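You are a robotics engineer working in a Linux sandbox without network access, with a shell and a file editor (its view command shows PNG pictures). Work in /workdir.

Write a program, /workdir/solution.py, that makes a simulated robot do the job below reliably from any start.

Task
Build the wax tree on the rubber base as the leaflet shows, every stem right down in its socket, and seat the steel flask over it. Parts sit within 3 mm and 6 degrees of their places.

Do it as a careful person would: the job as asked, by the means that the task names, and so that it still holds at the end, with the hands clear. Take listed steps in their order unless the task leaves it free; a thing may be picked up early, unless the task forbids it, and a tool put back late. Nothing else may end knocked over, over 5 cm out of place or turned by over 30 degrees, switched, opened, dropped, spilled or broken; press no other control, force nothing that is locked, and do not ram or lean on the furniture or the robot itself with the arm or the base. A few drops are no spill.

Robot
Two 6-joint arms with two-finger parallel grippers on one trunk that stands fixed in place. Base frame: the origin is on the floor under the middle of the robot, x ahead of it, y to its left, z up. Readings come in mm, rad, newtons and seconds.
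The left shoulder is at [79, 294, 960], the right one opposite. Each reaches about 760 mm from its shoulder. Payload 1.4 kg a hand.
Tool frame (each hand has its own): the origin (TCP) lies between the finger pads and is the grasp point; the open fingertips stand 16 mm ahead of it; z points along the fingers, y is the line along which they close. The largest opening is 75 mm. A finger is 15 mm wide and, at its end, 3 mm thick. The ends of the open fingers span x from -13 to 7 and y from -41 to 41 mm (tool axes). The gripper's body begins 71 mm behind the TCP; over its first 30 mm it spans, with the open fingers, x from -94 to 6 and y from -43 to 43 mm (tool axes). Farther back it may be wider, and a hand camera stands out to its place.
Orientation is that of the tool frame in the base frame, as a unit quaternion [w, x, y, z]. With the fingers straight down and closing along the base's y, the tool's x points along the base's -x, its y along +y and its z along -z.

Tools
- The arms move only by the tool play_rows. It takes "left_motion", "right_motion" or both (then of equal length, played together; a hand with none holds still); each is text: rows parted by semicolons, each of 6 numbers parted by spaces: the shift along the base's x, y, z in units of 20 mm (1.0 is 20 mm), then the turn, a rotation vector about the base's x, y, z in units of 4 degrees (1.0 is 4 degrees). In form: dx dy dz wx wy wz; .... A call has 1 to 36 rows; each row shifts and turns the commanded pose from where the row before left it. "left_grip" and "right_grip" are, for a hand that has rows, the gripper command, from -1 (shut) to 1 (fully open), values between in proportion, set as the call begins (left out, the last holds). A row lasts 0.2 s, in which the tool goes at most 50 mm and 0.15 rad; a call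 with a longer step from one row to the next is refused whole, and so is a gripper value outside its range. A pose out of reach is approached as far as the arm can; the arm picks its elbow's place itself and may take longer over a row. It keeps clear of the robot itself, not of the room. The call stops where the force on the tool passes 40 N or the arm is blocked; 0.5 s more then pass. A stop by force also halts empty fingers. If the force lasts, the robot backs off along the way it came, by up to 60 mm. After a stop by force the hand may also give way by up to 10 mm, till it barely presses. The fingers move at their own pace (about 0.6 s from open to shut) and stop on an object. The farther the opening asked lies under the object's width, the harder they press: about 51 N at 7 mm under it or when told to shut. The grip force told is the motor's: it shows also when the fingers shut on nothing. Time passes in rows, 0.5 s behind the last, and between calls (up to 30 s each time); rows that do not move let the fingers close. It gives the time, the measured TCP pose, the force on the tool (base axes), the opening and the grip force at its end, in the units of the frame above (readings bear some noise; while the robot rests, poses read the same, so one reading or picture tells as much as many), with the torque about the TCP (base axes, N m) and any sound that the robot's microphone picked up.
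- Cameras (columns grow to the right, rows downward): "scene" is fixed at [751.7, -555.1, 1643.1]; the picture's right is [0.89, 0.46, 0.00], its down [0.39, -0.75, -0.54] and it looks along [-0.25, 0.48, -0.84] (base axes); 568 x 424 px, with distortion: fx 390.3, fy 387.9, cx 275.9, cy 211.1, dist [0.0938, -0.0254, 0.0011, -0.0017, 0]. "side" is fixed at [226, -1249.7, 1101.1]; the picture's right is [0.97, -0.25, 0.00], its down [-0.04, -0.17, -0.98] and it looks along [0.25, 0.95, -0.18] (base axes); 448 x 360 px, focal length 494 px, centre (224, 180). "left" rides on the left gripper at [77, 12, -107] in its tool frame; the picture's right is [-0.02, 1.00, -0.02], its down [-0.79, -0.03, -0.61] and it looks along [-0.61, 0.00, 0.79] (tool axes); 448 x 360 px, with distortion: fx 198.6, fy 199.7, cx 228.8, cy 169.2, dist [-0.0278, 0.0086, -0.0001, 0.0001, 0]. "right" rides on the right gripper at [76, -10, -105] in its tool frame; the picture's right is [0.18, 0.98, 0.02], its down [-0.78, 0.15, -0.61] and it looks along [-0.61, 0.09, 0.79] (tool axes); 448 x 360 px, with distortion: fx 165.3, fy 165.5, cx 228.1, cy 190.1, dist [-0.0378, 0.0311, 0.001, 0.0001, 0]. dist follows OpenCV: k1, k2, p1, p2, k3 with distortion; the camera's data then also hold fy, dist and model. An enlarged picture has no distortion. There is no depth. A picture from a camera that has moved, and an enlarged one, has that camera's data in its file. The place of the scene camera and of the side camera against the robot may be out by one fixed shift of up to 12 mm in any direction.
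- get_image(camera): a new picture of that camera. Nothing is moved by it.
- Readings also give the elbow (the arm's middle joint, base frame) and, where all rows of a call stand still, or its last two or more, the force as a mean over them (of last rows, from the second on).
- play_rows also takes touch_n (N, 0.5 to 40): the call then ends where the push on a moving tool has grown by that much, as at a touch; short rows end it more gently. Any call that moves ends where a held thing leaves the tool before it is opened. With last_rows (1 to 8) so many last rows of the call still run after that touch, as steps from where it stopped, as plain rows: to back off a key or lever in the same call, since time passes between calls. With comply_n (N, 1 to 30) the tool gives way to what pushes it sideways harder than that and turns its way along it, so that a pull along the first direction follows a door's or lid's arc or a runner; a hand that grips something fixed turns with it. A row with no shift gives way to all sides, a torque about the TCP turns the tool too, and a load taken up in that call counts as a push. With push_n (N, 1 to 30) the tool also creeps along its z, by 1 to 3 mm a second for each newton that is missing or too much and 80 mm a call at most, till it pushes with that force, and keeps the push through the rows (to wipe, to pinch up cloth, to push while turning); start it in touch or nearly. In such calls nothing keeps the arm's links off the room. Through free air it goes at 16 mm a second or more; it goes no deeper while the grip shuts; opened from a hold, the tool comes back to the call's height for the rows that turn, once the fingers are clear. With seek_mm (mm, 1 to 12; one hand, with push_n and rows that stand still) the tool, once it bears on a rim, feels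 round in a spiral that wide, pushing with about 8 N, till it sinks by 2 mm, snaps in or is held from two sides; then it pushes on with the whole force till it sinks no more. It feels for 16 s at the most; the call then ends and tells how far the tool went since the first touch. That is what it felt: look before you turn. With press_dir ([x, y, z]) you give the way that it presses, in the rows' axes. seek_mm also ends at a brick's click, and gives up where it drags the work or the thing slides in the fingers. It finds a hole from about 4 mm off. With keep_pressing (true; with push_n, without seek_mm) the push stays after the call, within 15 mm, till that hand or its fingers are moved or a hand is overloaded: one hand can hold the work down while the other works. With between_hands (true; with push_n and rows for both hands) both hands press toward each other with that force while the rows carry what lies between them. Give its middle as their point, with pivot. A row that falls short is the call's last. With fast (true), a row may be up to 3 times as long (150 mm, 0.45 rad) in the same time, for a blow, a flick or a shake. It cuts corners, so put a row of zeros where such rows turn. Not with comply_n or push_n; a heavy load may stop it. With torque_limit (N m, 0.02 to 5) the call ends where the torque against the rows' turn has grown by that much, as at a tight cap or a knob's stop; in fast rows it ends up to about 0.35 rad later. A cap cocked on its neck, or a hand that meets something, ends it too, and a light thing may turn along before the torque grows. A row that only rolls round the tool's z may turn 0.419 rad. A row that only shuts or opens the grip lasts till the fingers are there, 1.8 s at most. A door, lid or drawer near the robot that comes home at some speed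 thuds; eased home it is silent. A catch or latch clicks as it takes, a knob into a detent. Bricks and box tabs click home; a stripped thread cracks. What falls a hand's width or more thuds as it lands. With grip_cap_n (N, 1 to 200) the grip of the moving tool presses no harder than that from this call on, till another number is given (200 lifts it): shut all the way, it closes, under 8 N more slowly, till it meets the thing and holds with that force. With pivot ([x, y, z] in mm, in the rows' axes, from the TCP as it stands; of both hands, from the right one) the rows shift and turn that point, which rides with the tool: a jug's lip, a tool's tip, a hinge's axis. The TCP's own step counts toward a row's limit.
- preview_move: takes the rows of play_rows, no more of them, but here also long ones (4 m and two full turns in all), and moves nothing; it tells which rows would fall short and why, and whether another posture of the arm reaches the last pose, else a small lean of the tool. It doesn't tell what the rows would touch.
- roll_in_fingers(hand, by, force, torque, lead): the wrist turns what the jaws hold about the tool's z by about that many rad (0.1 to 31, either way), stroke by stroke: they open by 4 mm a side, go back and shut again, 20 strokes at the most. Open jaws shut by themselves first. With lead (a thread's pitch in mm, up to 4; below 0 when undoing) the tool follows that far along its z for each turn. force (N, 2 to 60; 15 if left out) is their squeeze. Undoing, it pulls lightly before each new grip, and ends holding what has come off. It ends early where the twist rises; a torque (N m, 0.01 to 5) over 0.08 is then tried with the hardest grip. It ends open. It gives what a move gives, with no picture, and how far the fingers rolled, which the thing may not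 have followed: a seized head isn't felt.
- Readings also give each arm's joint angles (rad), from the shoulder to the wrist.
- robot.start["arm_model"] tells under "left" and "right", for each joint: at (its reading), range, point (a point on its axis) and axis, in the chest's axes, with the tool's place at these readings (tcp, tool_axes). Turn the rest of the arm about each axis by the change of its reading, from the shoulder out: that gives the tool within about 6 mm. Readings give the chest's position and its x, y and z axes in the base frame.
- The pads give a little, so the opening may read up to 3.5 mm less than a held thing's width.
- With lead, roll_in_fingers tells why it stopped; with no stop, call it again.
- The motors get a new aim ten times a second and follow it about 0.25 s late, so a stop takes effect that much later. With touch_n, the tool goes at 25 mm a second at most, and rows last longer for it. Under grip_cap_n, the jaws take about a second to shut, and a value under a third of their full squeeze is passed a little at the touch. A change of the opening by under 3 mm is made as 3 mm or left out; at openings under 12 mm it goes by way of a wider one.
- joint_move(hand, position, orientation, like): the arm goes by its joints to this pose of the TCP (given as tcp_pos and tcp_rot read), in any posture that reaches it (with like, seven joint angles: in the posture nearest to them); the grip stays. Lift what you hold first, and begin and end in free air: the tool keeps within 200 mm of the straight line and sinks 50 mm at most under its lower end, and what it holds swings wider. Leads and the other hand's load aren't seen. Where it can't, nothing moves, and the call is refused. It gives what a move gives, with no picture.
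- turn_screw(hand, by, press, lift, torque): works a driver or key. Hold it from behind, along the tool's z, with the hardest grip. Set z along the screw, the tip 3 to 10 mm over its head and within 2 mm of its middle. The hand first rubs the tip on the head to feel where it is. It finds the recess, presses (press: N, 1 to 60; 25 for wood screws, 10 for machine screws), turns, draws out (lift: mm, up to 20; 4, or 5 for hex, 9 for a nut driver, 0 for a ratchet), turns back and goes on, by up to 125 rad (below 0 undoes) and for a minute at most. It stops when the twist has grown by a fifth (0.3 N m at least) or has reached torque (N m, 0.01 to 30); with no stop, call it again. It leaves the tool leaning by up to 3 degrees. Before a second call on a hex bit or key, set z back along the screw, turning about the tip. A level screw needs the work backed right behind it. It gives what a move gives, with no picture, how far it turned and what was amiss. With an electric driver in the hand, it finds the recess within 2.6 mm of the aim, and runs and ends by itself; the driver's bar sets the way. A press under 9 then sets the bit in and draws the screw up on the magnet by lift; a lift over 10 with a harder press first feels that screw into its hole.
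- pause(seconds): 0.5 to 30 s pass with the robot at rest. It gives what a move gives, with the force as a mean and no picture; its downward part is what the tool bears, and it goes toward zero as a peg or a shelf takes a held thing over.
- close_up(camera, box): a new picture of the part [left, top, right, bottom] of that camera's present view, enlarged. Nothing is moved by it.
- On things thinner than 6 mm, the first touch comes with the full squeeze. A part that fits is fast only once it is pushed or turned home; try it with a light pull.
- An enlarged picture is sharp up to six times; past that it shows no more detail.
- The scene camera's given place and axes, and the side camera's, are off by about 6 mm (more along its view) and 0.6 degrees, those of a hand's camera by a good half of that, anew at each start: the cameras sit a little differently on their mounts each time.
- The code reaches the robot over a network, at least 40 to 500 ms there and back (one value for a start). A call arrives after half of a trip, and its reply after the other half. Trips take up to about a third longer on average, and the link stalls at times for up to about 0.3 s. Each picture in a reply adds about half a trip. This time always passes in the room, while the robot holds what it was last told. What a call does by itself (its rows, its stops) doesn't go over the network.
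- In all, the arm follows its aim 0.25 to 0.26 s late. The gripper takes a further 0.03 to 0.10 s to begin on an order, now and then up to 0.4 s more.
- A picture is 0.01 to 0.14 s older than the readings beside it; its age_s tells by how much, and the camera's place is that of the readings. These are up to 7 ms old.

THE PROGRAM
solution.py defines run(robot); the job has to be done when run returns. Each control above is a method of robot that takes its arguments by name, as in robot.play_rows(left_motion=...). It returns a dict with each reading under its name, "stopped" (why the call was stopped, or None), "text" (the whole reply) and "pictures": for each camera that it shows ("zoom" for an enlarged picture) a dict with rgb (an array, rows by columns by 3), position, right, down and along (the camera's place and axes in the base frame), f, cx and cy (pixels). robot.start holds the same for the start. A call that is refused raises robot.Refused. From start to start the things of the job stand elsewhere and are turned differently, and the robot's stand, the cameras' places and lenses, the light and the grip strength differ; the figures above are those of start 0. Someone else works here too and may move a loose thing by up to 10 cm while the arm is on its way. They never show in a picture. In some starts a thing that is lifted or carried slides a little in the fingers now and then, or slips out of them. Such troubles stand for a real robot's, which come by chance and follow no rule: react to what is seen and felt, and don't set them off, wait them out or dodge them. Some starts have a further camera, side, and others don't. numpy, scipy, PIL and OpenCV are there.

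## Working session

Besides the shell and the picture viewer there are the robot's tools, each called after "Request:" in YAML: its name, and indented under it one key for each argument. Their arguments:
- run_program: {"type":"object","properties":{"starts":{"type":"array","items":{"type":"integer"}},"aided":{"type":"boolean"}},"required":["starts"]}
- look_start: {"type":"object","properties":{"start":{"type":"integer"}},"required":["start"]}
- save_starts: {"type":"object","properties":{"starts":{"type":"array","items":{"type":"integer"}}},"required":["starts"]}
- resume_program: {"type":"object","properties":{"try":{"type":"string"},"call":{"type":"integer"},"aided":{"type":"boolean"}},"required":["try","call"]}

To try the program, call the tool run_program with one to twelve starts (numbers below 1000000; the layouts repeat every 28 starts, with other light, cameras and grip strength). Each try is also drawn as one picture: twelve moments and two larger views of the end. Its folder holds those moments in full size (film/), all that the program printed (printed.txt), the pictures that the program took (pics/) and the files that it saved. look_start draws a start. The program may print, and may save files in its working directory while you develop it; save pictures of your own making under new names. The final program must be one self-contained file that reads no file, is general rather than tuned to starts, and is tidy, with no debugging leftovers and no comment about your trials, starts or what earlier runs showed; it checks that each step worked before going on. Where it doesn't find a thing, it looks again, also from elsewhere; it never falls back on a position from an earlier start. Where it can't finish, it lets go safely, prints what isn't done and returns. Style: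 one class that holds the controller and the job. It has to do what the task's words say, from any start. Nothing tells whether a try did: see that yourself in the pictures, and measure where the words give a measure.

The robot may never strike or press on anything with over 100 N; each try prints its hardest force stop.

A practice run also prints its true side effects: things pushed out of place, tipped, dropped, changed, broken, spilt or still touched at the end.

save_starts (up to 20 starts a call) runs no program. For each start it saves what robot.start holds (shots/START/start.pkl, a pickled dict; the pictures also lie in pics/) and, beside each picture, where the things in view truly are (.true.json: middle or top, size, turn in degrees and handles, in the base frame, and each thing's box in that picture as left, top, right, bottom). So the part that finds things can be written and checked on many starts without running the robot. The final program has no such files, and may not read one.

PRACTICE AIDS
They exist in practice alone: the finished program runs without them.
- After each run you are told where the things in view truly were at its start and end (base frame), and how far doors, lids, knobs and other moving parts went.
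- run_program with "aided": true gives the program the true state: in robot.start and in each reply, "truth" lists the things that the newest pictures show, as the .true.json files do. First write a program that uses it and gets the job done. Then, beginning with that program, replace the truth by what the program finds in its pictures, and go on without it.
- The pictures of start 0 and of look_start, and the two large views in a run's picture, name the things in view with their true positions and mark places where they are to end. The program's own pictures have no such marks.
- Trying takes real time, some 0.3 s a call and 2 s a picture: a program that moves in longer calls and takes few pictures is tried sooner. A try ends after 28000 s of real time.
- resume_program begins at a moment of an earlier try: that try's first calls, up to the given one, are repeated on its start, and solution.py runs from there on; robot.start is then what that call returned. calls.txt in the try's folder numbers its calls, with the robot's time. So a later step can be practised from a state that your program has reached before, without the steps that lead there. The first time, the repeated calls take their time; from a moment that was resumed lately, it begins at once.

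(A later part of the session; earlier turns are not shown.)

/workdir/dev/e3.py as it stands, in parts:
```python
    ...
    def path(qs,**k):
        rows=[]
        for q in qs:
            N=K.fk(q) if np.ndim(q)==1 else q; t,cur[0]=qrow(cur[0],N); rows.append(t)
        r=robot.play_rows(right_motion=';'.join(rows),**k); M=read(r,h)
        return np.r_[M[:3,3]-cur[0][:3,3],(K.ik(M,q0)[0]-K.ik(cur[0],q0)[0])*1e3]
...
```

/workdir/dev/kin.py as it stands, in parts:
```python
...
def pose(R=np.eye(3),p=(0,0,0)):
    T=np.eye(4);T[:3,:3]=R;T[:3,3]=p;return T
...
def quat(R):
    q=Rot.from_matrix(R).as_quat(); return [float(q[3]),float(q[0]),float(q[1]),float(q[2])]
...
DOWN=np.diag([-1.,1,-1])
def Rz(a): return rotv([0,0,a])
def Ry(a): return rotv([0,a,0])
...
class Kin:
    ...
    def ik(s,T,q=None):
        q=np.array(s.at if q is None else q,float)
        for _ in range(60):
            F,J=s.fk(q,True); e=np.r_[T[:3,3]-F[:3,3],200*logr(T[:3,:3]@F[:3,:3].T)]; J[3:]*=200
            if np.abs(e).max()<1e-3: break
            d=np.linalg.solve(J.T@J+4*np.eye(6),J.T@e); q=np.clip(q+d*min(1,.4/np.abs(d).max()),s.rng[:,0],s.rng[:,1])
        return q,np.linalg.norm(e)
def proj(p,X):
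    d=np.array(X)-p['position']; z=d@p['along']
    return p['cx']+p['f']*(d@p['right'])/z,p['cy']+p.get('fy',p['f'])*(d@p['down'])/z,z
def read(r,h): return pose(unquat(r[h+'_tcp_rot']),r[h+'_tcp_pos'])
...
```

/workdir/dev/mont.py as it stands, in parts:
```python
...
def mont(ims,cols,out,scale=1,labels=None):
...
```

Request:
run_program:
  starts: [9,3]
  aided: true

```text
start 9: the program crashed; ended at 247 s after 58 calls; force stops 0; side effects: none; picture: runs/010_start9/film.png
truly, at the start (base frame, mm): rubber sprue base middle [409.0, 69.0, 755.0], turned -163.0 degrees; square wax sprue middle [593.0, -131.0, 812.0], turned 135.0 degrees; wax sprue hub middle [310.0, 172.0, 761.0], turned 128.0 degrees; signet ring pattern middle [613.0, 28.0, 747.0], turned -115.0 degrees; signet ring pattern middle [324.0, -104.0, 747.0], turned 20.0 degrees; signet ring pattern middle [403.0, 380.0, 747.0], turned 60.0 degrees; signet ring pattern middle [609.0, 102.0, 747.0], turned -91.0 degrees; wax sprue hub middle [528.0, -37.0, 761.0], turned 103.0 degrees; wide band pattern middle [479.0, 218.0, 769.0], turned -10.0 degrees; wide band pattern middle [485.0, 262.0, 769.0], turned -130.0 degrees; wide band pattern middle [428.0, 225.0, 769.0], turned -84.0 degrees; wide band pattern middle [422.0, 181.0, 769.0], turned -11.0 degrees; wax sprue hub middle [359.0, -176.0, 761.0], turned 102.0 degrees; solitaire pattern middle [433.0, 268.0, 769.0], turned 109.0 degrees; solitaire pattern middle [490.0, 306.0, 769.0], turned 53.0 degrees; solitaire pattern middle [438.0, 312.0, 769.0], turned -34.0 degrees
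truly, at the end (base frame, mm): rubber sprue base middle [409.0, 69.0, 755.0], turned -163.0 degrees; square wax sprue middle [593.0, -131.0, 812.0], turned 135.0 degrees; wax sprue hub middle [310.0, 172.0, 761.0], turned 128.0 degrees; signet ring pattern middle [613.0, 28.0, 747.0], turned -115.0 degrees; signet ring pattern middle [324.0, -104.0, 747.0], turned 20.0 degrees; signet ring pattern middle [403.0, 380.0, 747.0], turned 60.0 degrees; signet ring pattern middle [609.0, 102.0, 747.0], turned -91.0 degrees; wax sprue hub middle [528.0, -37.0, 761.0], turned 103.0 degrees; wide band pattern middle [479.0, 218.0, 769.0], turned -10.0 degrees; wide band pattern middle [485.0, 262.0, 769.0], turned -130.0 degrees; wide band pattern middle [428.0, 225.0, 769.0], turned -84.0 degrees; wide band pattern middle [422.0, 181.0, 769.0], turned -11.0 degrees; wax sprue hub middle [359.0, -176.0, 761.0], turned 102.0 degrees; solitaire pattern middle [433.0, 268.0, 769.0], turned 109.0 degrees; solitaire pattern middle [490.0, 306.0, 769.0], turned 53.0 degrees; solitaire pattern middle [438.0, 312.0, 769.0], turned -34.0 degrees
Traceback (most recent call last):
  File "solution.py", line 65, in run
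    test('deg30'+nm,lambda:path(pre()+[q0+d*.03*(1-k/30)*(-1)**k for k in range(31)]))
    ~~~~^^^^^^^^^^^^^^^^^^^^^^^^^^^^^^^^^^^^^^^^^^^^^^^^^^^^^^^^^^^^^^^^^^^^^^^^^^^^^^
  File "solution.py", line 61, in test
    E=np.array([f() for i in range(n)]); print(f'{tag:9}',E.mean(0),E.std(0),file=out,flush=True)
                ~^^
  File "solution.py", line 65, in <lambda>
    test('deg30'+nm,lambda:path(pre()+[q0+d*.03*(1-k/30)*(-1)**k for k in range(31)]))
                           ~~~~^^^^^^^^^^^^^^^^^^^^^^^^^^^^^^^^^^^^^^^^^^^^^^^^^^^^^^
  File "solution.py", line 56, in path
    r=robot.play_rows(right_motion=';'.join(rows),**k); M=read(r,h)
Refused: row 4 steps farther than a row can; nothing moved

start 3: the program crashed; ended at 236 s after 58 calls; force stops 0; side effects: none; picture: runs/010_start3/film.png
truly, at the start (base frame, mm): rubber sprue base middle [406.0, 30.0, 745.0], turned 48.0 degrees; square wax sprue middle [607.0, 24.0, 803.0], turned -162.0 degrees; wax sprue hub middle [449.0, -194.0, 751.0], turned 88.0 degrees; signet ring pattern middle [590.0, 439.0, 738.0], turned 106.0 degrees; signet ring pattern middle [552.0, 125.0, 738.0], turned 33.0 degrees; signet ring pattern middle [601.0, 159.0, 738.0], turned -17.0 degrees; signet ring pattern middle [529.0, 48.0, 738.0], turned 85.0 degrees; wax sprue hub middle [474.0, -98.0, 751.0], turned 91.0 degrees; wide band pattern middle [357.0, 384.0, 759.0], turned -77.0 degrees; wide band pattern middle [380.0, 347.0, 759.0], turned -68.0 degrees; wide band pattern middle [471.0, 299.0, 759.0], turned -23.0 degrees; wide band pattern middle [426.0, 272.0, 759.0], turned -130.0 degrees; wax sprue hub middle [365.0, -75.0, 751.0], turned 19.0 degrees; solitaire pattern middle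 [402.0, 412.0, 760.0], turned -141.0 degrees; solitaire pattern middle [425.0, 374.0, 760.0], turned -5.0 degrees; solitaire pattern middle [448.0, 337.0, 760.0], turned -22.0 degrees
truly, at the end (base frame, mm): rubber sprue base middle [406.0, 30.0, 745.0], turned 48.0 degrees; square wax sprue middle [607.0, 24.0, 803.0], turned -162.0 degrees; wax sprue hub middle [449.0, -194.0, 751.0], turned 88.0 degrees; signet ring pattern middle [590.0, 439.0, 738.0], turned 106.0 degrees; signet ring pattern middle [552.0, 125.0, 738.0], turned 33.0 degrees; signet ring pattern middle [601.0, 159.0, 738.0], turned -17.0 degrees; signet ring pattern middle [529.0, 48.0, 738.0], turned 85.0 degrees; wax sprue hub middle [474.0, -98.0, 751.0], turned 91.0 degrees; wide band pattern middle [357.0, 384.0, 759.0], turned -77.0 degrees; wide band pattern middle [380.0, 347.0, 759.0], turned -68.0 degrees; wide band pattern middle [471.0, 299.0, 759.0], turned -23.0 degrees; wide band pattern middle [426.0, 272.0, 759.0], turned -130.0 degrees; wax sprue hub middle [365.0, -75.0, 751.0], turned 19.0 degrees; solitaire pattern middle [402.0, 412.0, 760.0], turned -141.0 degrees; solitaire pattern middle [425.0, 374.0, 760.0], turned -5.0 degrees; solitaire pattern middle [448.0, 337.0, 760.0], turned -22.0 degrees
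Traceback (most recent call last):
  File "solution.py", line 65, in run
    test('deg30'+nm,lambda:path(pre()+[q0+d*.03*(1-k/30)*(-1)**k for k in range(31)]))
    ~~~~^^^^^^^^^^^^^^^^^^^^^^^^^^^^^^^^^^^^^^^^^^^^^^^^^^^^^^^^^^^^^^^^^^^^^^^^^^^^^^
  File "solution.py", line 61, in test
    E=np.array([f() for i in range(n)]); print(f'{tag:9}',E.mean(0),E.std(0),file=out,flush=True)
                ~^^
  File "solution.py", line 65, in <lambda>
    test('deg30'+nm,lambda:path(pre()+[q0+d*.03*(1-k/30)*(-1)**k for k in range(31)]))
                           ~~~~^^^^^^^^^^^^^^^^^^^^^^^^^^^^^^^^^^^^^^^^^^^^^^^^^^^^^^
  File "solution.py", line 56, in path
    r=robot.play_rows(right_motion=';'.join(rows),**k); M=read(r,h)
Refused: row 4 steps farther than a row can; nothing moved
```

```bash
cd /workdir; for d in $(ls -d runs/* | tail -2); do echo $d; cat $d/out.txt; ls -l --time-style=full-iso $d | grep -E 'solution|film.png'; done
```

```text
runs/010_start3
deg30s    [-0.8 -0.2 -1.5  0.8  2.2  0.6  2.9  0.3 -2.3] [ 0.6  0.4  1.0  1.0  2.9  1.9  4.1  1.9  0.9]
deg15x2s  [-0.4 -0.1 -1.4 -0.4  2.8  0.3  1.3 -1.7 -1.0] [ 0.5  0.5  0.9  1.1  1.6  3.4  3.0  2.1  1.7]
fast40s   [ -1.2  -3.0   0.7  -6.9 -13.6  17.0 -10.9  -6.8  -7.8] [ 1.0  0.8  0.8  3.1  3.5  5.0  4.1  4.0  3.6]
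2fast30s  [ -0.9  -2.3   0.9  -5.0 -13.3  17.2 -14.3  -5.2  -7.5] [ 0.8  0.5  0.6  1.6  3.4  4.2  5.7  3.8  1.5]
mids      [ -0.5  -1.7   1.1  -5.1 -10.6  13.2 -12.2  -8.0  -9.4] [ 0.6  0.3  0.5  1.9  2.2  3.9  4.0  3.0  1.1]
slows     [ -1.3  -1.6   0.8  -2.6 -12.8  16.8 -13.6  -3.0  -5.2] [ 0.3  0.5  0.5  1.3  2.1  4.5  5.6  2.4  2.0]
-mids     [-0.4  1.0 -3.3  7.0 10.5 -3.3  2.1 13.1  6.4] [ 0.8  0.8  0.6  2.9  2.3  4.7  4.1  3.3  4.0]
-rw-r--r-- 1 agent agent 1186057 1970-01-01 00:00:00.000000000 +0000 film.png
-rw-r--r-- 1 agent agent    4047 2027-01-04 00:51:30.679531603 +0000 solution.py
runs/010_start9
deg30s    [-0.7 -0.5 -1.3 -1.2  1.6  1.0  2.2 -2.7 -0.7] [ 0.6  0.7  1.1  1.1  2.1  2.9  1.5  2.5  1.9]
deg15x2s  [-0.9 -0.3 -1.3 -0.4  0.9  1.9  1.8 -1.8  0.5] [ 0.7  0.7  1.0  1.7  2.0  3.7  2.6  3.2  1.5]
fast40s   [ -1.4  -1.9  -0.2  -3.6 -11.6  19.7 -17.0  -4.3  -6.3] [ 0.9  1.0  0.6  3.8  4.3  5.8  4.2  4.3  2.9]
2fast30s  [ -1.8  -2.6   1.1  -5.5 -16.4  19.6 -12.7  -7.2  -8.2] [ 0.8  0.5  0.9  2.4  2.3  4.1  5.5  2.5  1.9]
mids      [ -0.0  -1.7   0.7  -5.6  -8.1  11.0 -11.2  -7.6  -9.9] [ 0.5  0.6  0.6  2.1  2.4  3.2  3.5  2.4  1.1]
slows     [ -1.0  -1.7   0.5  -2.5 -11.3  16.2 -13.9  -2.0  -7.4] [ 0.4  0.5  0.4  1.1  1.9  4.3  4.8  1.8  1.9]
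-mids     [-0.2  1.5 -3.1  7.3 11.8 -6.0  4.4 12.0  7.0] [ 0.6  0.6  0.6  1.8  2.7  3.7  4.8  2.8  2.2]
-rw-r--r-- 1 agent agent 1188889 1970-01-01 00:00:00.000000000 +0000 film.png
-rw-r--r-- 1 agent agent    4047 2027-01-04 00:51:29.929153136 +0000 solution.py
```

```bash
cd /workdir
cat > dev/e4.py <<'E'
import cv2
def run(robot):
    S=robot.start; K={h:Kin(S,h) for h in('left','right')}; log=[]
    def jm(h,T): return robot.joint_move(hand=h,position=T[:3,3].tolist(),orientation=quat(T[:3,:3]))
    def zoom(cam,u,v,z):
        H,W=S['pictures'][cam]['rgb'].shape[:2]; a,b=W/z/2,H/z/2; u=np.clip(u,a,W-a); v=np.clip(v,b,H-b)
        return robot.close_up(camera=cam,box=[int(u-a),int(v-b),int(u+a),int(v+b)])['pictures']['zoom']
    home={'left':pose(Rz(.6)@DOWN,[250,480,1000]),'right':pose(Rz(-.6)@DOWN,[250,-480,1000])}
    try:
        for h in home: jm(h,home[h])
        r=robot.get_image(camera='scene'); things=r['truth']; log.append(('clear',None,None,r['pictures']['scene']))
        for t in things:
            for cam in('scene','side'):
                u,v,z=proj(S['pictures'][cam],t['centre']); log.append((cam,t,None,zoom(cam,u,v,6 if max(t['size'])<50 else 4)))
        seen={}
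        for t in things:
            c=np.array(t['centre']); h='left' if c[1]>0 else 'right'; d=c[:2]-[60,300*np.sign(c[1])]; az=np.arctan2(d[1],d[0])
            if np.hypot(*d)>560 or seen.get(t['name'],0)>=2: continue
            seen[t['name']]=seen.get(t['name'],0)+1
            for yaw,tilt in((0,.5),(1.3,.25),(-1.3,.25)):
                T=pose(Rz(az)@Ry(-tilt)@Rz(yaw)@DOWN,c+[0,0,75 if 'square' not in t['name'] else 100])
                if K[h].ik(T)[1]>1: continue
                U=T.copy(); U[2,3]=940
                try: jm(h,U); r=jm(h,T)
                except robot.Refused: continue
                r=robot.pause(seconds=.5)
                p=robot.get_image(camera=h)['pictures'][h]; log.append((h+'_wide',t,r,p)); u,v,z=proj(p,c)
                hue={'wax s':0,'signe':70,'wide ':110,'solit':142}.get(t['name'][:5])
                if hue is not None:
                    hsv=cv2.cvtColor(p['rgb'],cv2.COLOR_RGB2HSV).astype(int); m=(abs((hsv[...,0]-hue+90)%180-90)<(8 if hue==0 else 16))&(hsv[...,1]>100)
                    n,l,st,ce=cv2.connectedComponentsWithStats(m.astype(np.uint8)); ce=ce[1:][st[1:,4]>20]
                    if len(ce): u,v=ce[np.argmin(np.hypot(*(ce-[u,v]).T))]
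                log.append((h,t,r,zoom(h,u,v,6 if hue is not None else 2.2)))
                jm(h,U)
            jm(h,home[h])
        h='right'
        jm('left',pose(Rz(-np.pi/2)@DOWN,[350,130,1000]))
        for k,(yaw,g) in enumerate(((0,-1),(np.pi/2,-1),(-np.pi/2+.3,-.4),(0,1),(.8,-.4))):
            r=jm(h,pose(Rz(yaw)@DOWN,[350,-20,900])); r=robot.play_rows(right_motion='0 0 0 0 0 0',right_grip=g)
            for cam,z in(('left',3.5),('side',4),('scene',5)):
                p=robot.get_image(camera=cam)['pictures'][cam]; u,v,_=proj(p,(read(r,h)@[-15,0,-25,1])[:3]); log.append(('finger_'+cam,None,r,zoom(cam,u,v,z)))
            p=robot.get_image(camera=h)['pictures'][h]; u,v,_=proj(p,(read(r,h)@[0,0,-25,1])[:3]); log.append(('finger_wide',None,r,p)); log.append(('finger_right',None,r,zoom(h,u,v,2.5)))
    finally:
        pickle.dump((S,log),open('log.pkl','wb'))
E
cat dev/kin.py dev/e4.py > solution.py
```

```text
(no output)
```

Request:
run_program:
  starts: [4,9]
  aided: true

```text
start 4: the program crashed; ended at 192 s after 223 calls; force stops 0; side effects: none; picture: runs/011_start4/film.png
truly, at the start (base frame, mm): rubber sprue base middle [440.0, -81.0, 745.0], turned -176.0 degrees; square wax sprue middle [482.0, -170.0, 802.0], turned -159.0 degrees; wax sprue hub middle [259.0, -48.0, 751.0], turned 62.0 degrees; signet ring pattern middle [237.0, 115.0, 737.0], turned 141.0 degrees; signet ring pattern middle [337.0, -107.0, 737.0], turned -14.0 degrees; signet ring pattern middle [552.0, 211.0, 737.0], turned -136.0 degrees; signet ring pattern middle [347.0, -43.0, 737.0], turned -94.0 degrees; wax sprue hub middle [395.0, -212.0, 751.0], turned 150.0 degrees; wide band pattern middle [445.0, 87.0, 758.0], turned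 -11.0 degrees; wide band pattern middle [418.0, 186.0, 758.0], turned -170.0 degrees; wide band pattern middle [457.0, 130.0, 758.0], turned -107.0 degrees; wide band pattern middle [480.0, 214.0, 758.0], turned 33.0 degrees; wax sprue hub middle [532.0, 75.0, 751.0], turned 179.0 degrees; solitaire pattern middle [395.0, 101.0, 759.0], turned 158.0 degrees; solitaire pattern middle [407.0, 143.0, 759.0], turned 136.0 degrees; solitaire pattern middle [469.0, 172.0, 759.0], turned -101.0 degrees
truly, at the end (base frame, mm): rubber sprue base middle [491.0, -17.0, 745.0], turned -176.0 degrees; square wax sprue middle [482.0, -170.0, 802.0], turned -159.0 degrees; wax sprue hub middle [259.0, -48.0, 751.0], turned 62.0 degrees; signet ring pattern middle [237.0, 115.0, 737.0], turned 141.0 degrees; signet ring pattern middle [337.0, -107.0, 737.0], turned -14.0 degrees; signet ring pattern middle [552.0, 211.0, 737.0], turned -136.0 degrees; signet ring pattern middle [347.0, -43.0, 737.0], turned -94.0 degrees; wax sprue hub middle [395.0, -212.0, 751.0], turned 150.0 degrees; wide band pattern middle [445.0, 87.0, 758.0], turned -11.0 degrees; wide band pattern middle [418.0, 186.0, 758.0], turned -170.0 degrees; wide band pattern middle [457.0, 130.0, 758.0], turned -107.0 degrees; wide band pattern middle [480.0, 214.0, 758.0], turned 33.0 degrees; wax sprue hub middle [532.0, 75.0, 751.0], turned 179.0 degrees; solitaire pattern middle [395.0, 101.0, 759.0], turned 158.0 degrees; solitaire pattern middle [407.0, 143.0, 759.0], turned 136.0 degrees; solitaire pattern middle [469.0, 172.0, 759.0], turned -101.0 degrees
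Traceback (most recent call last):
  File "solution.py", line 84, in run
    r=jm(h,pose(Rz(yaw)@DOWN,[350,-20,900])); r=robot.play_rows(right_motion='0 0 0 0 0 0',right_grip=g)
  File "solution.py", line 49, in jm
    def jm(h,T): return robot.joint_move(hand=h,position=T[:3,3].tolist(),orientation=quat(T[:3,:3]))
                        ~~~~~~~~~~~~~~~~^^^^^^^^^^^^^^^^^^^^^^^^^^^^^^^^^^^^^^^^^^^^^^^^^^^^^^^^^^^^^
Refused: it found no way there; nothing moved

start 9: the program crashed; ended at 209 s after 215 calls; force stops 0; side effects: none; picture: runs/011_start9/film.png
truly, at the start (base frame, mm): rubber sprue base middle [409.0, 69.0, 755.0], turned -163.0 degrees; square wax sprue middle [593.0, -131.0, 812.0], turned 135.0 degrees; wax sprue hub middle [310.0, 172.0, 761.0], turned 128.0 degrees; signet ring pattern middle [613.0, 28.0, 747.0], turned -115.0 degrees; signet ring pattern middle [324.0, -104.0, 747.0], turned 20.0 degrees; signet ring pattern middle [403.0, 380.0, 747.0], turned 60.0 degrees; signet ring pattern middle [609.0, 102.0, 747.0], turned -91.0 degrees; wax sprue hub middle [528.0, -37.0, 761.0], turned 103.0 degrees; wide band pattern middle [479.0, 218.0, 769.0], turned -10.0 degrees; wide band pattern middle [485.0, 262.0, 769.0], turned -130.0 degrees; wide band pattern middle [428.0, 225.0, 769.0], turned -84.0 degrees; wide band pattern middle [422.0, 181.0, 769.0], turned -11.0 degrees; wax sprue hub middle [359.0, -176.0, 761.0], turned 102.0 degrees; solitaire pattern middle [433.0, 268.0, 769.0], turned 109.0 degrees; solitaire pattern middle [490.0, 306.0, 769.0], turned 53.0 degrees; solitaire pattern middle [438.0, 312.0, 769.0], turned -34.0 degrees
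truly, at the end (base frame, mm): rubber sprue base middle [409.0, 69.0, 755.0], turned -163.0 degrees; square wax sprue middle [593.0, -131.0, 812.0], turned 135.0 degrees; wax sprue hub middle [310.0, 172.0, 761.0], turned 128.0 degrees; signet ring pattern middle [613.0, 28.0, 747.0], turned -115.0 degrees; signet ring pattern middle [324.0, -104.0, 747.0], turned 20.0 degrees; signet ring pattern middle [403.0, 380.0, 747.0], turned 60.0 degrees; signet ring pattern middle [609.0, 102.0, 747.0], turned -91.0 degrees; wax sprue hub middle [528.0, -37.0, 761.0], turned 103.0 degrees; wide band pattern middle [479.0, 218.0, 769.0], turned -10.0 degrees; wide band pattern middle [485.0, 262.0, 769.0], turned -130.0 degrees; wide band pattern middle [428.0, 225.0, 769.0], turned -84.0 degrees; wide band pattern middle [422.0, 181.0, 769.0], turned -11.0 degrees; wax sprue hub middle [359.0, -176.0, 761.0], turned 102.0 degrees; solitaire pattern middle [433.0, 268.0, 769.0], turned 109.0 degrees; solitaire pattern middle [490.0, 306.0, 769.0], turned 53.0 degrees; solitaire pattern middle [438.0, 312.0, 769.0], turned -34.0 degrees
Traceback (most recent call last):
  File "solution.py", line 84, in run
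    r=jm(h,pose(Rz(yaw)@DOWN,[350,-20,900])); r=robot.play_rows(right_motion='0 0 0 0 0 0',right_grip=g)
  File "solution.py", line 49, in jm
    def jm(h,T): return robot.joint_move(hand=h,position=T[:3,3].tolist(),orientation=quat(T[:3,:3]))
                        ~~~~~~~~~~~~~~~~^^^^^^^^^^^^^^^^^^^^^^^^^^^^^^^^^^^^^^^^^^^^^^^^^^^^^^^^^^^^^
Refused: it found no way there; nothing moved
```

```bash
cd /workdir; mkdir -p data; cp runs/011_start4/log.pkl data/g4.pkl; cp runs/011_start9/log.pkl data/g9.pkl; python3 - <<'E'
import sys; sys.path.insert(0,'dev')
import pickle; from mont import mont
ims=[];lab=[];fi=[];fl=[]
for s in(4,9):
    S,log=pickle.load(open(f'data/g{s}.pkl','rb'))
    for i,(c,t,r,p) in enumerate(log):
        if c in('left','right'): ims.append(p['rgb'][...,::-1]); lab.append(f'{s}:{i}')
        if c.startswith('finger'): fi.append(p['rgb'][...,::-1]); fl.append(f'{s}:{i}')
print(len(ims),len(fi))
mont(ims,9,'v/a.png',.48,lab); mont(fi,5,'v/b.png',.66,fl)
E
```

```text
57 0Traceback (most recent call last):
  File "<stdin>", line 10, in <module>
  File "/workdir/dev/mont.py", line 5, in mont
    h=max(i.shape[0] for i in ims); w=max(i.shape[1] for i in ims)
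ValueError: max() iterable argument is empty
```

View /workdir/v/a.png

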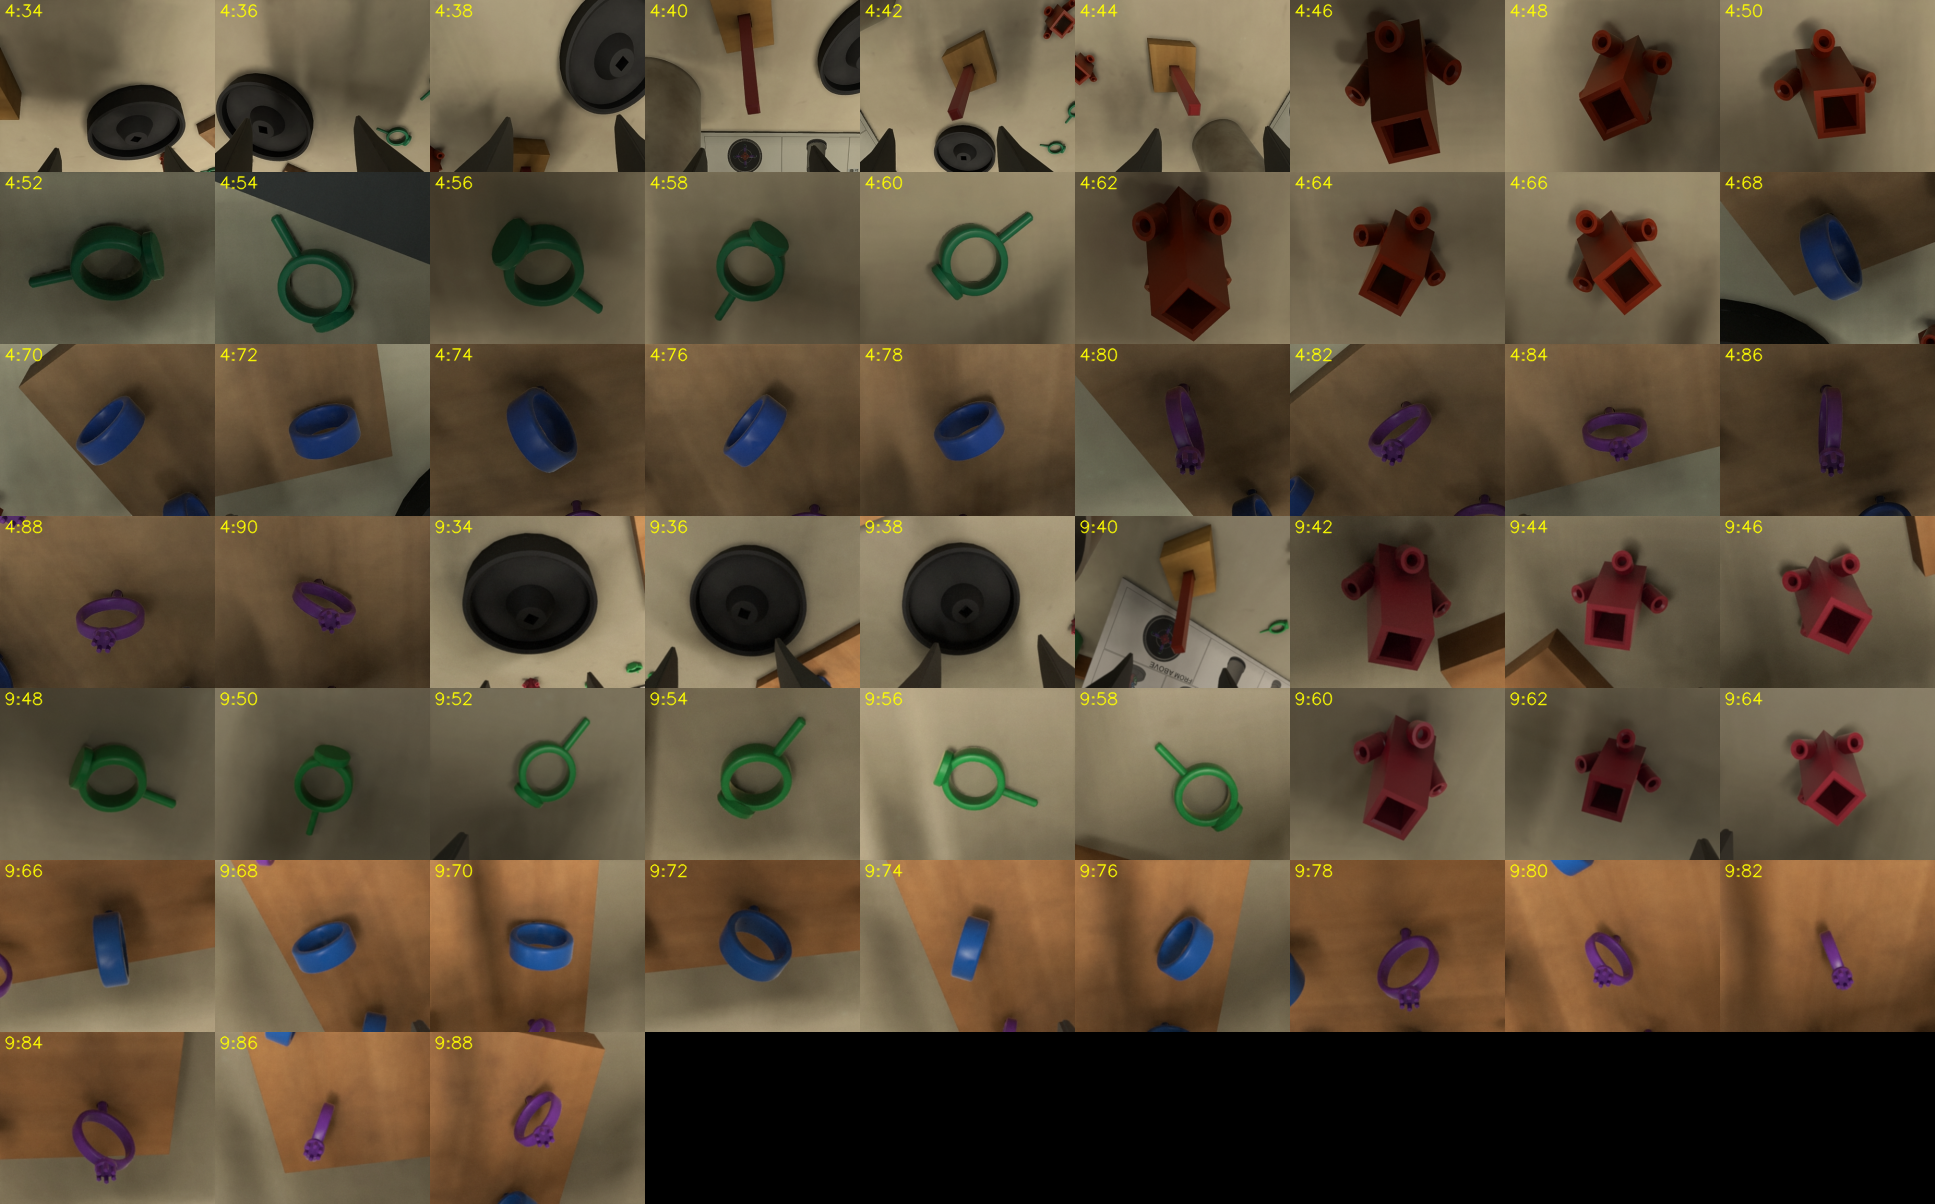

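View /workdir/v/b.png

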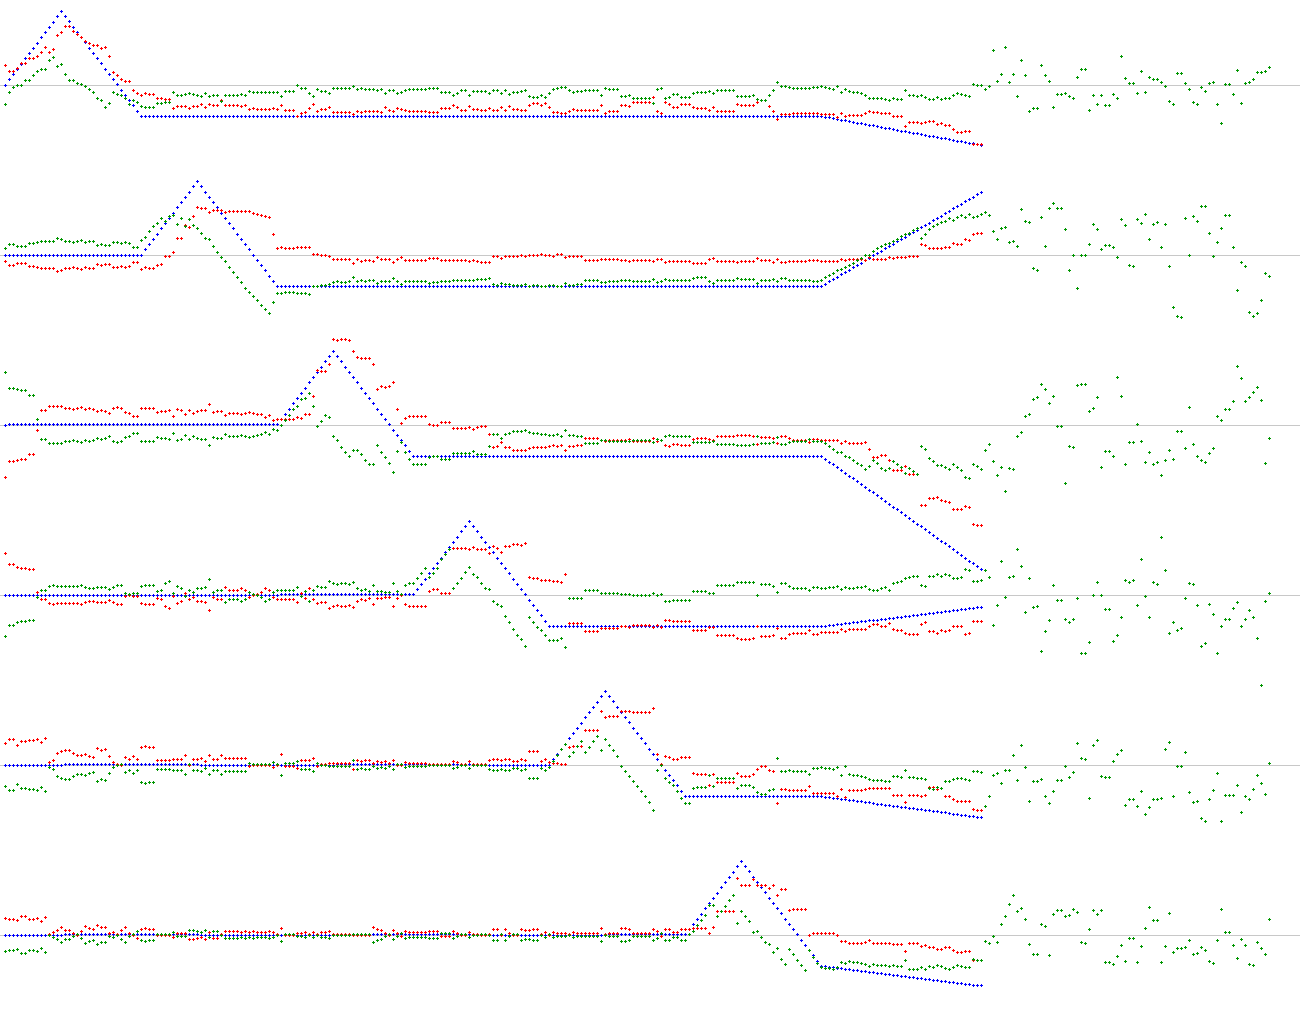

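```bash
cd /workdir; cat > dev/e5.py <<'E'
import cv2
def run(robot):
    S=robot.start; K={h:Kin(S,h) for h in('left','right')}; log=[]
    def jm(h,T): return robot.joint_move(hand=h,position=T[:3,3].tolist(),orientation=quat(T[:3,:3]))
    def zoom(cam,u,v,z):
        H,W=S['pictures'][cam]['rgb'].shape[:2]; a,b=W/z/2,H/z/2; u=np.clip(u,a,W-a); v=np.clip(v,b,H-b)
        return robot.close_up(camera=cam,box=[int(u-a),int(v-b),int(u+a),int(v+b)])['pictures']['zoom']
    try:
        h='right'
        rl=jm('left',pose(Rz(-1.3)@Ry(-.95)@DOWN,[330,30,870]))
        for k,(yaw,g) in enumerate(((0.2,-1),(np.pi/2,-.4),(-np.pi/2+.3,-.4),(0,1),(.8,0),(-.7,-.4))):
            try: r=jm(h,pose(Rz(yaw)@DOWN,[370,-110,880]))
            except robot.Refused: print('refused',k); continue
            r=robot.play_rows(right_motion='0 0 0 0 0 0',right_grip=g)
            for cam,z in(('left',4),('side',4),('scene',6)):
                p=robot.get_image(camera=cam)['pictures'][cam]; u,v,_=proj(p,(read(r,h)@[-15,0,-25,1])[:3]); log.append(('finger_'+cam,None,r,zoom(cam,u,v,z)))
            p=robot.get_image(camera=h)['pictures'][h]; u,v,_=proj(p,(read(r,h)@[0,0,-25,1])[:3]); log.append(('finger_right',None,r,zoom(h,u,v,2.5)))
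            u,v,_=proj(S['pictures']['side'],(read(r,h)@[-15,0,-125,1])[:3]); log.append(('body',None,r,zoom('side',u,v,1.4)))
        print(robot.preview_move(right_motion=';'.join(['-.1 .5 0 0 0 0']*20))['text'])
    finally:
        pickle.dump((S,log),open('log.pkl','wb'))
E
cat dev/kin.py dev/e5.py > solution.py
```

```text
(no output)
```

Request:
run_program:
  starts: [2]
  aided: true

```text
start 2: the program ran to its end; ended at 22 s after 68 calls; force stops 0; side effects: none; picture: runs/012_start2/film.png
truly, at the start (base frame, mm): rubber sprue base middle [491.0, -58.0, 755.0], turned 44.0 degrees; square wax sprue middle [620.0, -249.0, 813.0], turned -108.0 degrees; wax sprue hub middle [649.0, 3.0, 761.0], turned -36.0 degrees; signet ring pattern middle [397.0, 306.0, 748.0], turned 160.0 degrees; signet ring pattern middle [590.0, 218.0, 748.0], turned 3.0 degrees; signet ring pattern middle [687.0, 103.0, 748.0], turned 0.0 degrees; signet ring pattern middle [476.0, 301.0, 748.0], turned 61.0 degrees; wax sprue hub middle [507.0, -260.0, 761.0], turned 47.0 degrees; wide band pattern middle [487.0, 152.0, 769.0], turned -27.0 degrees; wide band pattern middle [536.0, 104.0, 769.0], turned -125.0 degrees; wide band pattern middle [484.0, 108.0, 769.0], turned 62.0 degrees; wide band pattern middle [481.0, 64.0, 769.0], turned -96.0 degrees; wax sprue hub middle [493.0, -410.0, 761.0], turned 162.0 degrees; solitaire pattern middle [543.0, 191.0, 770.0], turned -100.0 degrees; solitaire pattern middle [539.0, 148.0, 770.0], turned -82.0 degrees; solitaire pattern middle [491.0, 196.0, 770.0], turned 102.0 degrees
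truly, at the end (base frame, mm): rubber sprue base middle [491.0, -58.0, 755.0], turned 44.0 degrees; square wax sprue middle [620.0, -249.0, 813.0], turned -108.0 degrees; wax sprue hub middle [649.0, 3.0, 761.0], turned -36.0 degrees; signet ring pattern middle [397.0, 306.0, 748.0], turned 160.0 degrees; signet ring pattern middle [590.0, 218.0, 748.0], turned 3.0 degrees; signet ring pattern middle [687.0, 103.0, 748.0], turned 0.0 degrees; signet ring pattern middle [476.0, 301.0, 748.0], turned 61.0 degrees; wax sprue hub middle [507.0, -260.0, 761.0], turned 47.0 degrees; wide band pattern middle [487.0, 152.0, 769.0], turned -27.0 degrees; wide band pattern middle [536.0, 104.0, 769.0], turned -125.0 degrees; wide band pattern middle [484.0, 108.0, 769.0], turned 62.0 degrees; wide band pattern middle [481.0, 64.0, 769.0], turned -96.0 degrees; wax sprue hub middle [493.0, -410.0, 761.0], turned 162.0 degrees; solitaire pattern middle [543.0, 191.0, 770.0], turned -100.0 degrees; solitaire pattern middle [539.0, 148.0, 770.0], turned -82.0 degrees; solitaire pattern middle [491.0, 196.0, 770.0], turned 102.0 degrees
right hand would fall short: row 16, 17, 18, 19, 20 (row 16: the arm would meet the other arm; short by 4.0 mm and 0.0 rad; no clear posture reaches the last pose from here; it does with the tool turned by [0.262, 0.017, 0.0] rad about the base axes)
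```

```bash
cd /workdir; cp $(ls -d runs/* | tail -1)/log.pkl data/f2.pkl; python3 - <<'E'
import sys; sys.path.insert(0,'dev')
import pickle,numpy as np; from mont import mont
S,log=pickle.load(open(f'data/f2.pkl','rb'))
mont([(255*(l[3]['rgb'][:360,:448,::-1]/255)**.6).astype(np.uint8) for l in log],5,'v/b.png',.7,range(len(log)))
E
```

```text
(no output)
```

View /workdir/v/b.png

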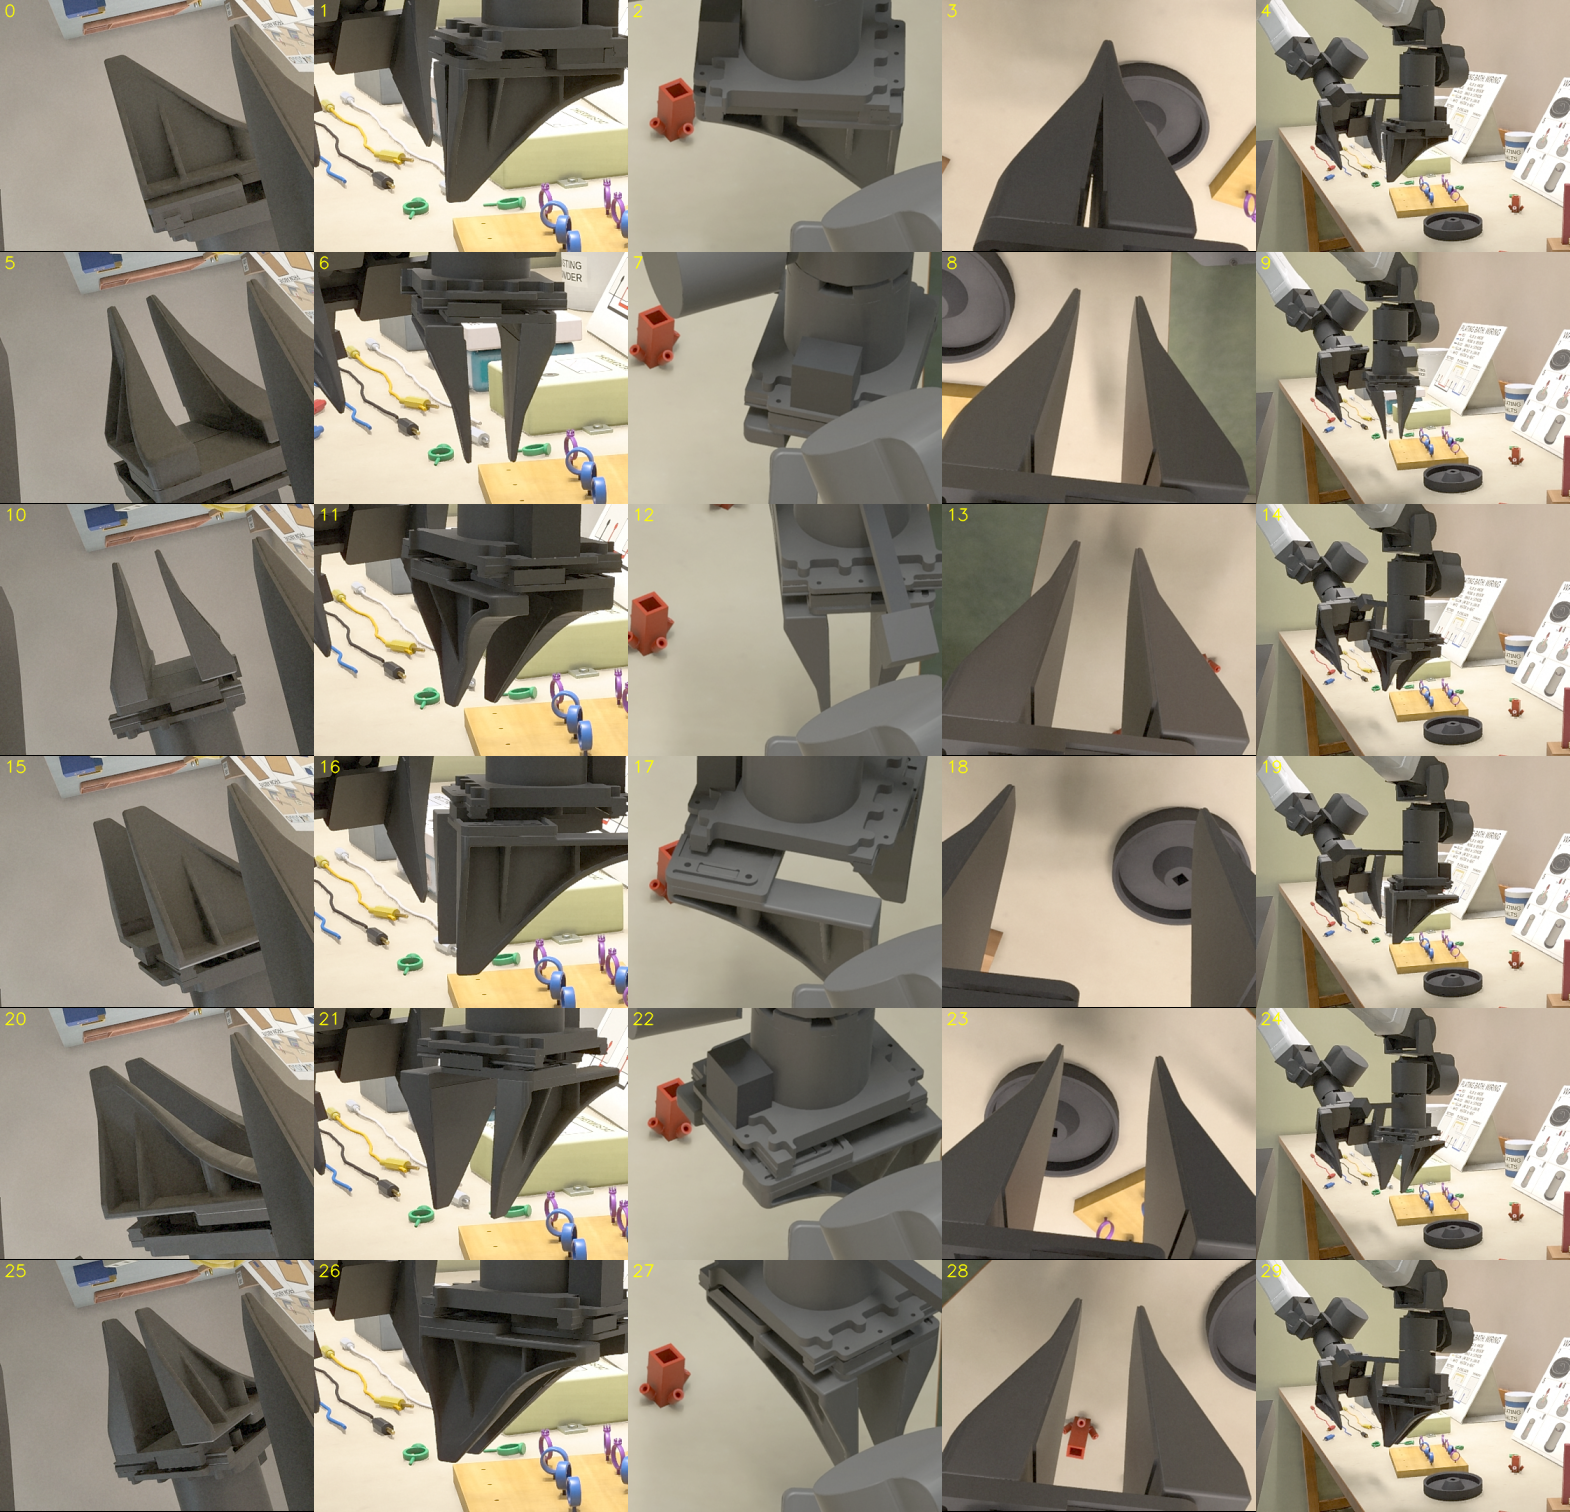

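```bash
cd /workdir; python3 - <<'E'
import sys; sys.path.insert(0,'dev')
import pickle,cv2,numpy as np; from mont import mont
L={s:pickle.load(open(f'data/g{s}.pkl','rb'))[1] for s in(4,9)}
ims=[]
for s,i,h in[(4,50,150),(4,60,125),(4,56,135),(9,84,95),(9,72,90),(4,16,70),(4,28,50),(4,18,50),(4,10,60),(4,4,180),(4,2,170),(4,80,110)]:
    a=L[s][i][3]['rgb'][...,::-1]; H,W=a.shape[:2]
    hsv=cv2.cvtColor(np.ascontiguousarray(a),cv2.COLOR_BGR2HSV); 
    a=a[max(0,H//2-h):H//2+h,W//2-h:W//2+h] if h>80 else a[H//2-h-30:H//2+h+30,W//2-h-30:W//2+h+30]
    ims.append(cv2.resize((255*(a/255)**.7).astype(np.uint8),(440,440),interpolation=cv2.INTER_CUBIC))
mont(ims,4,'v/a.png')
E
```

```text
(no output)
```

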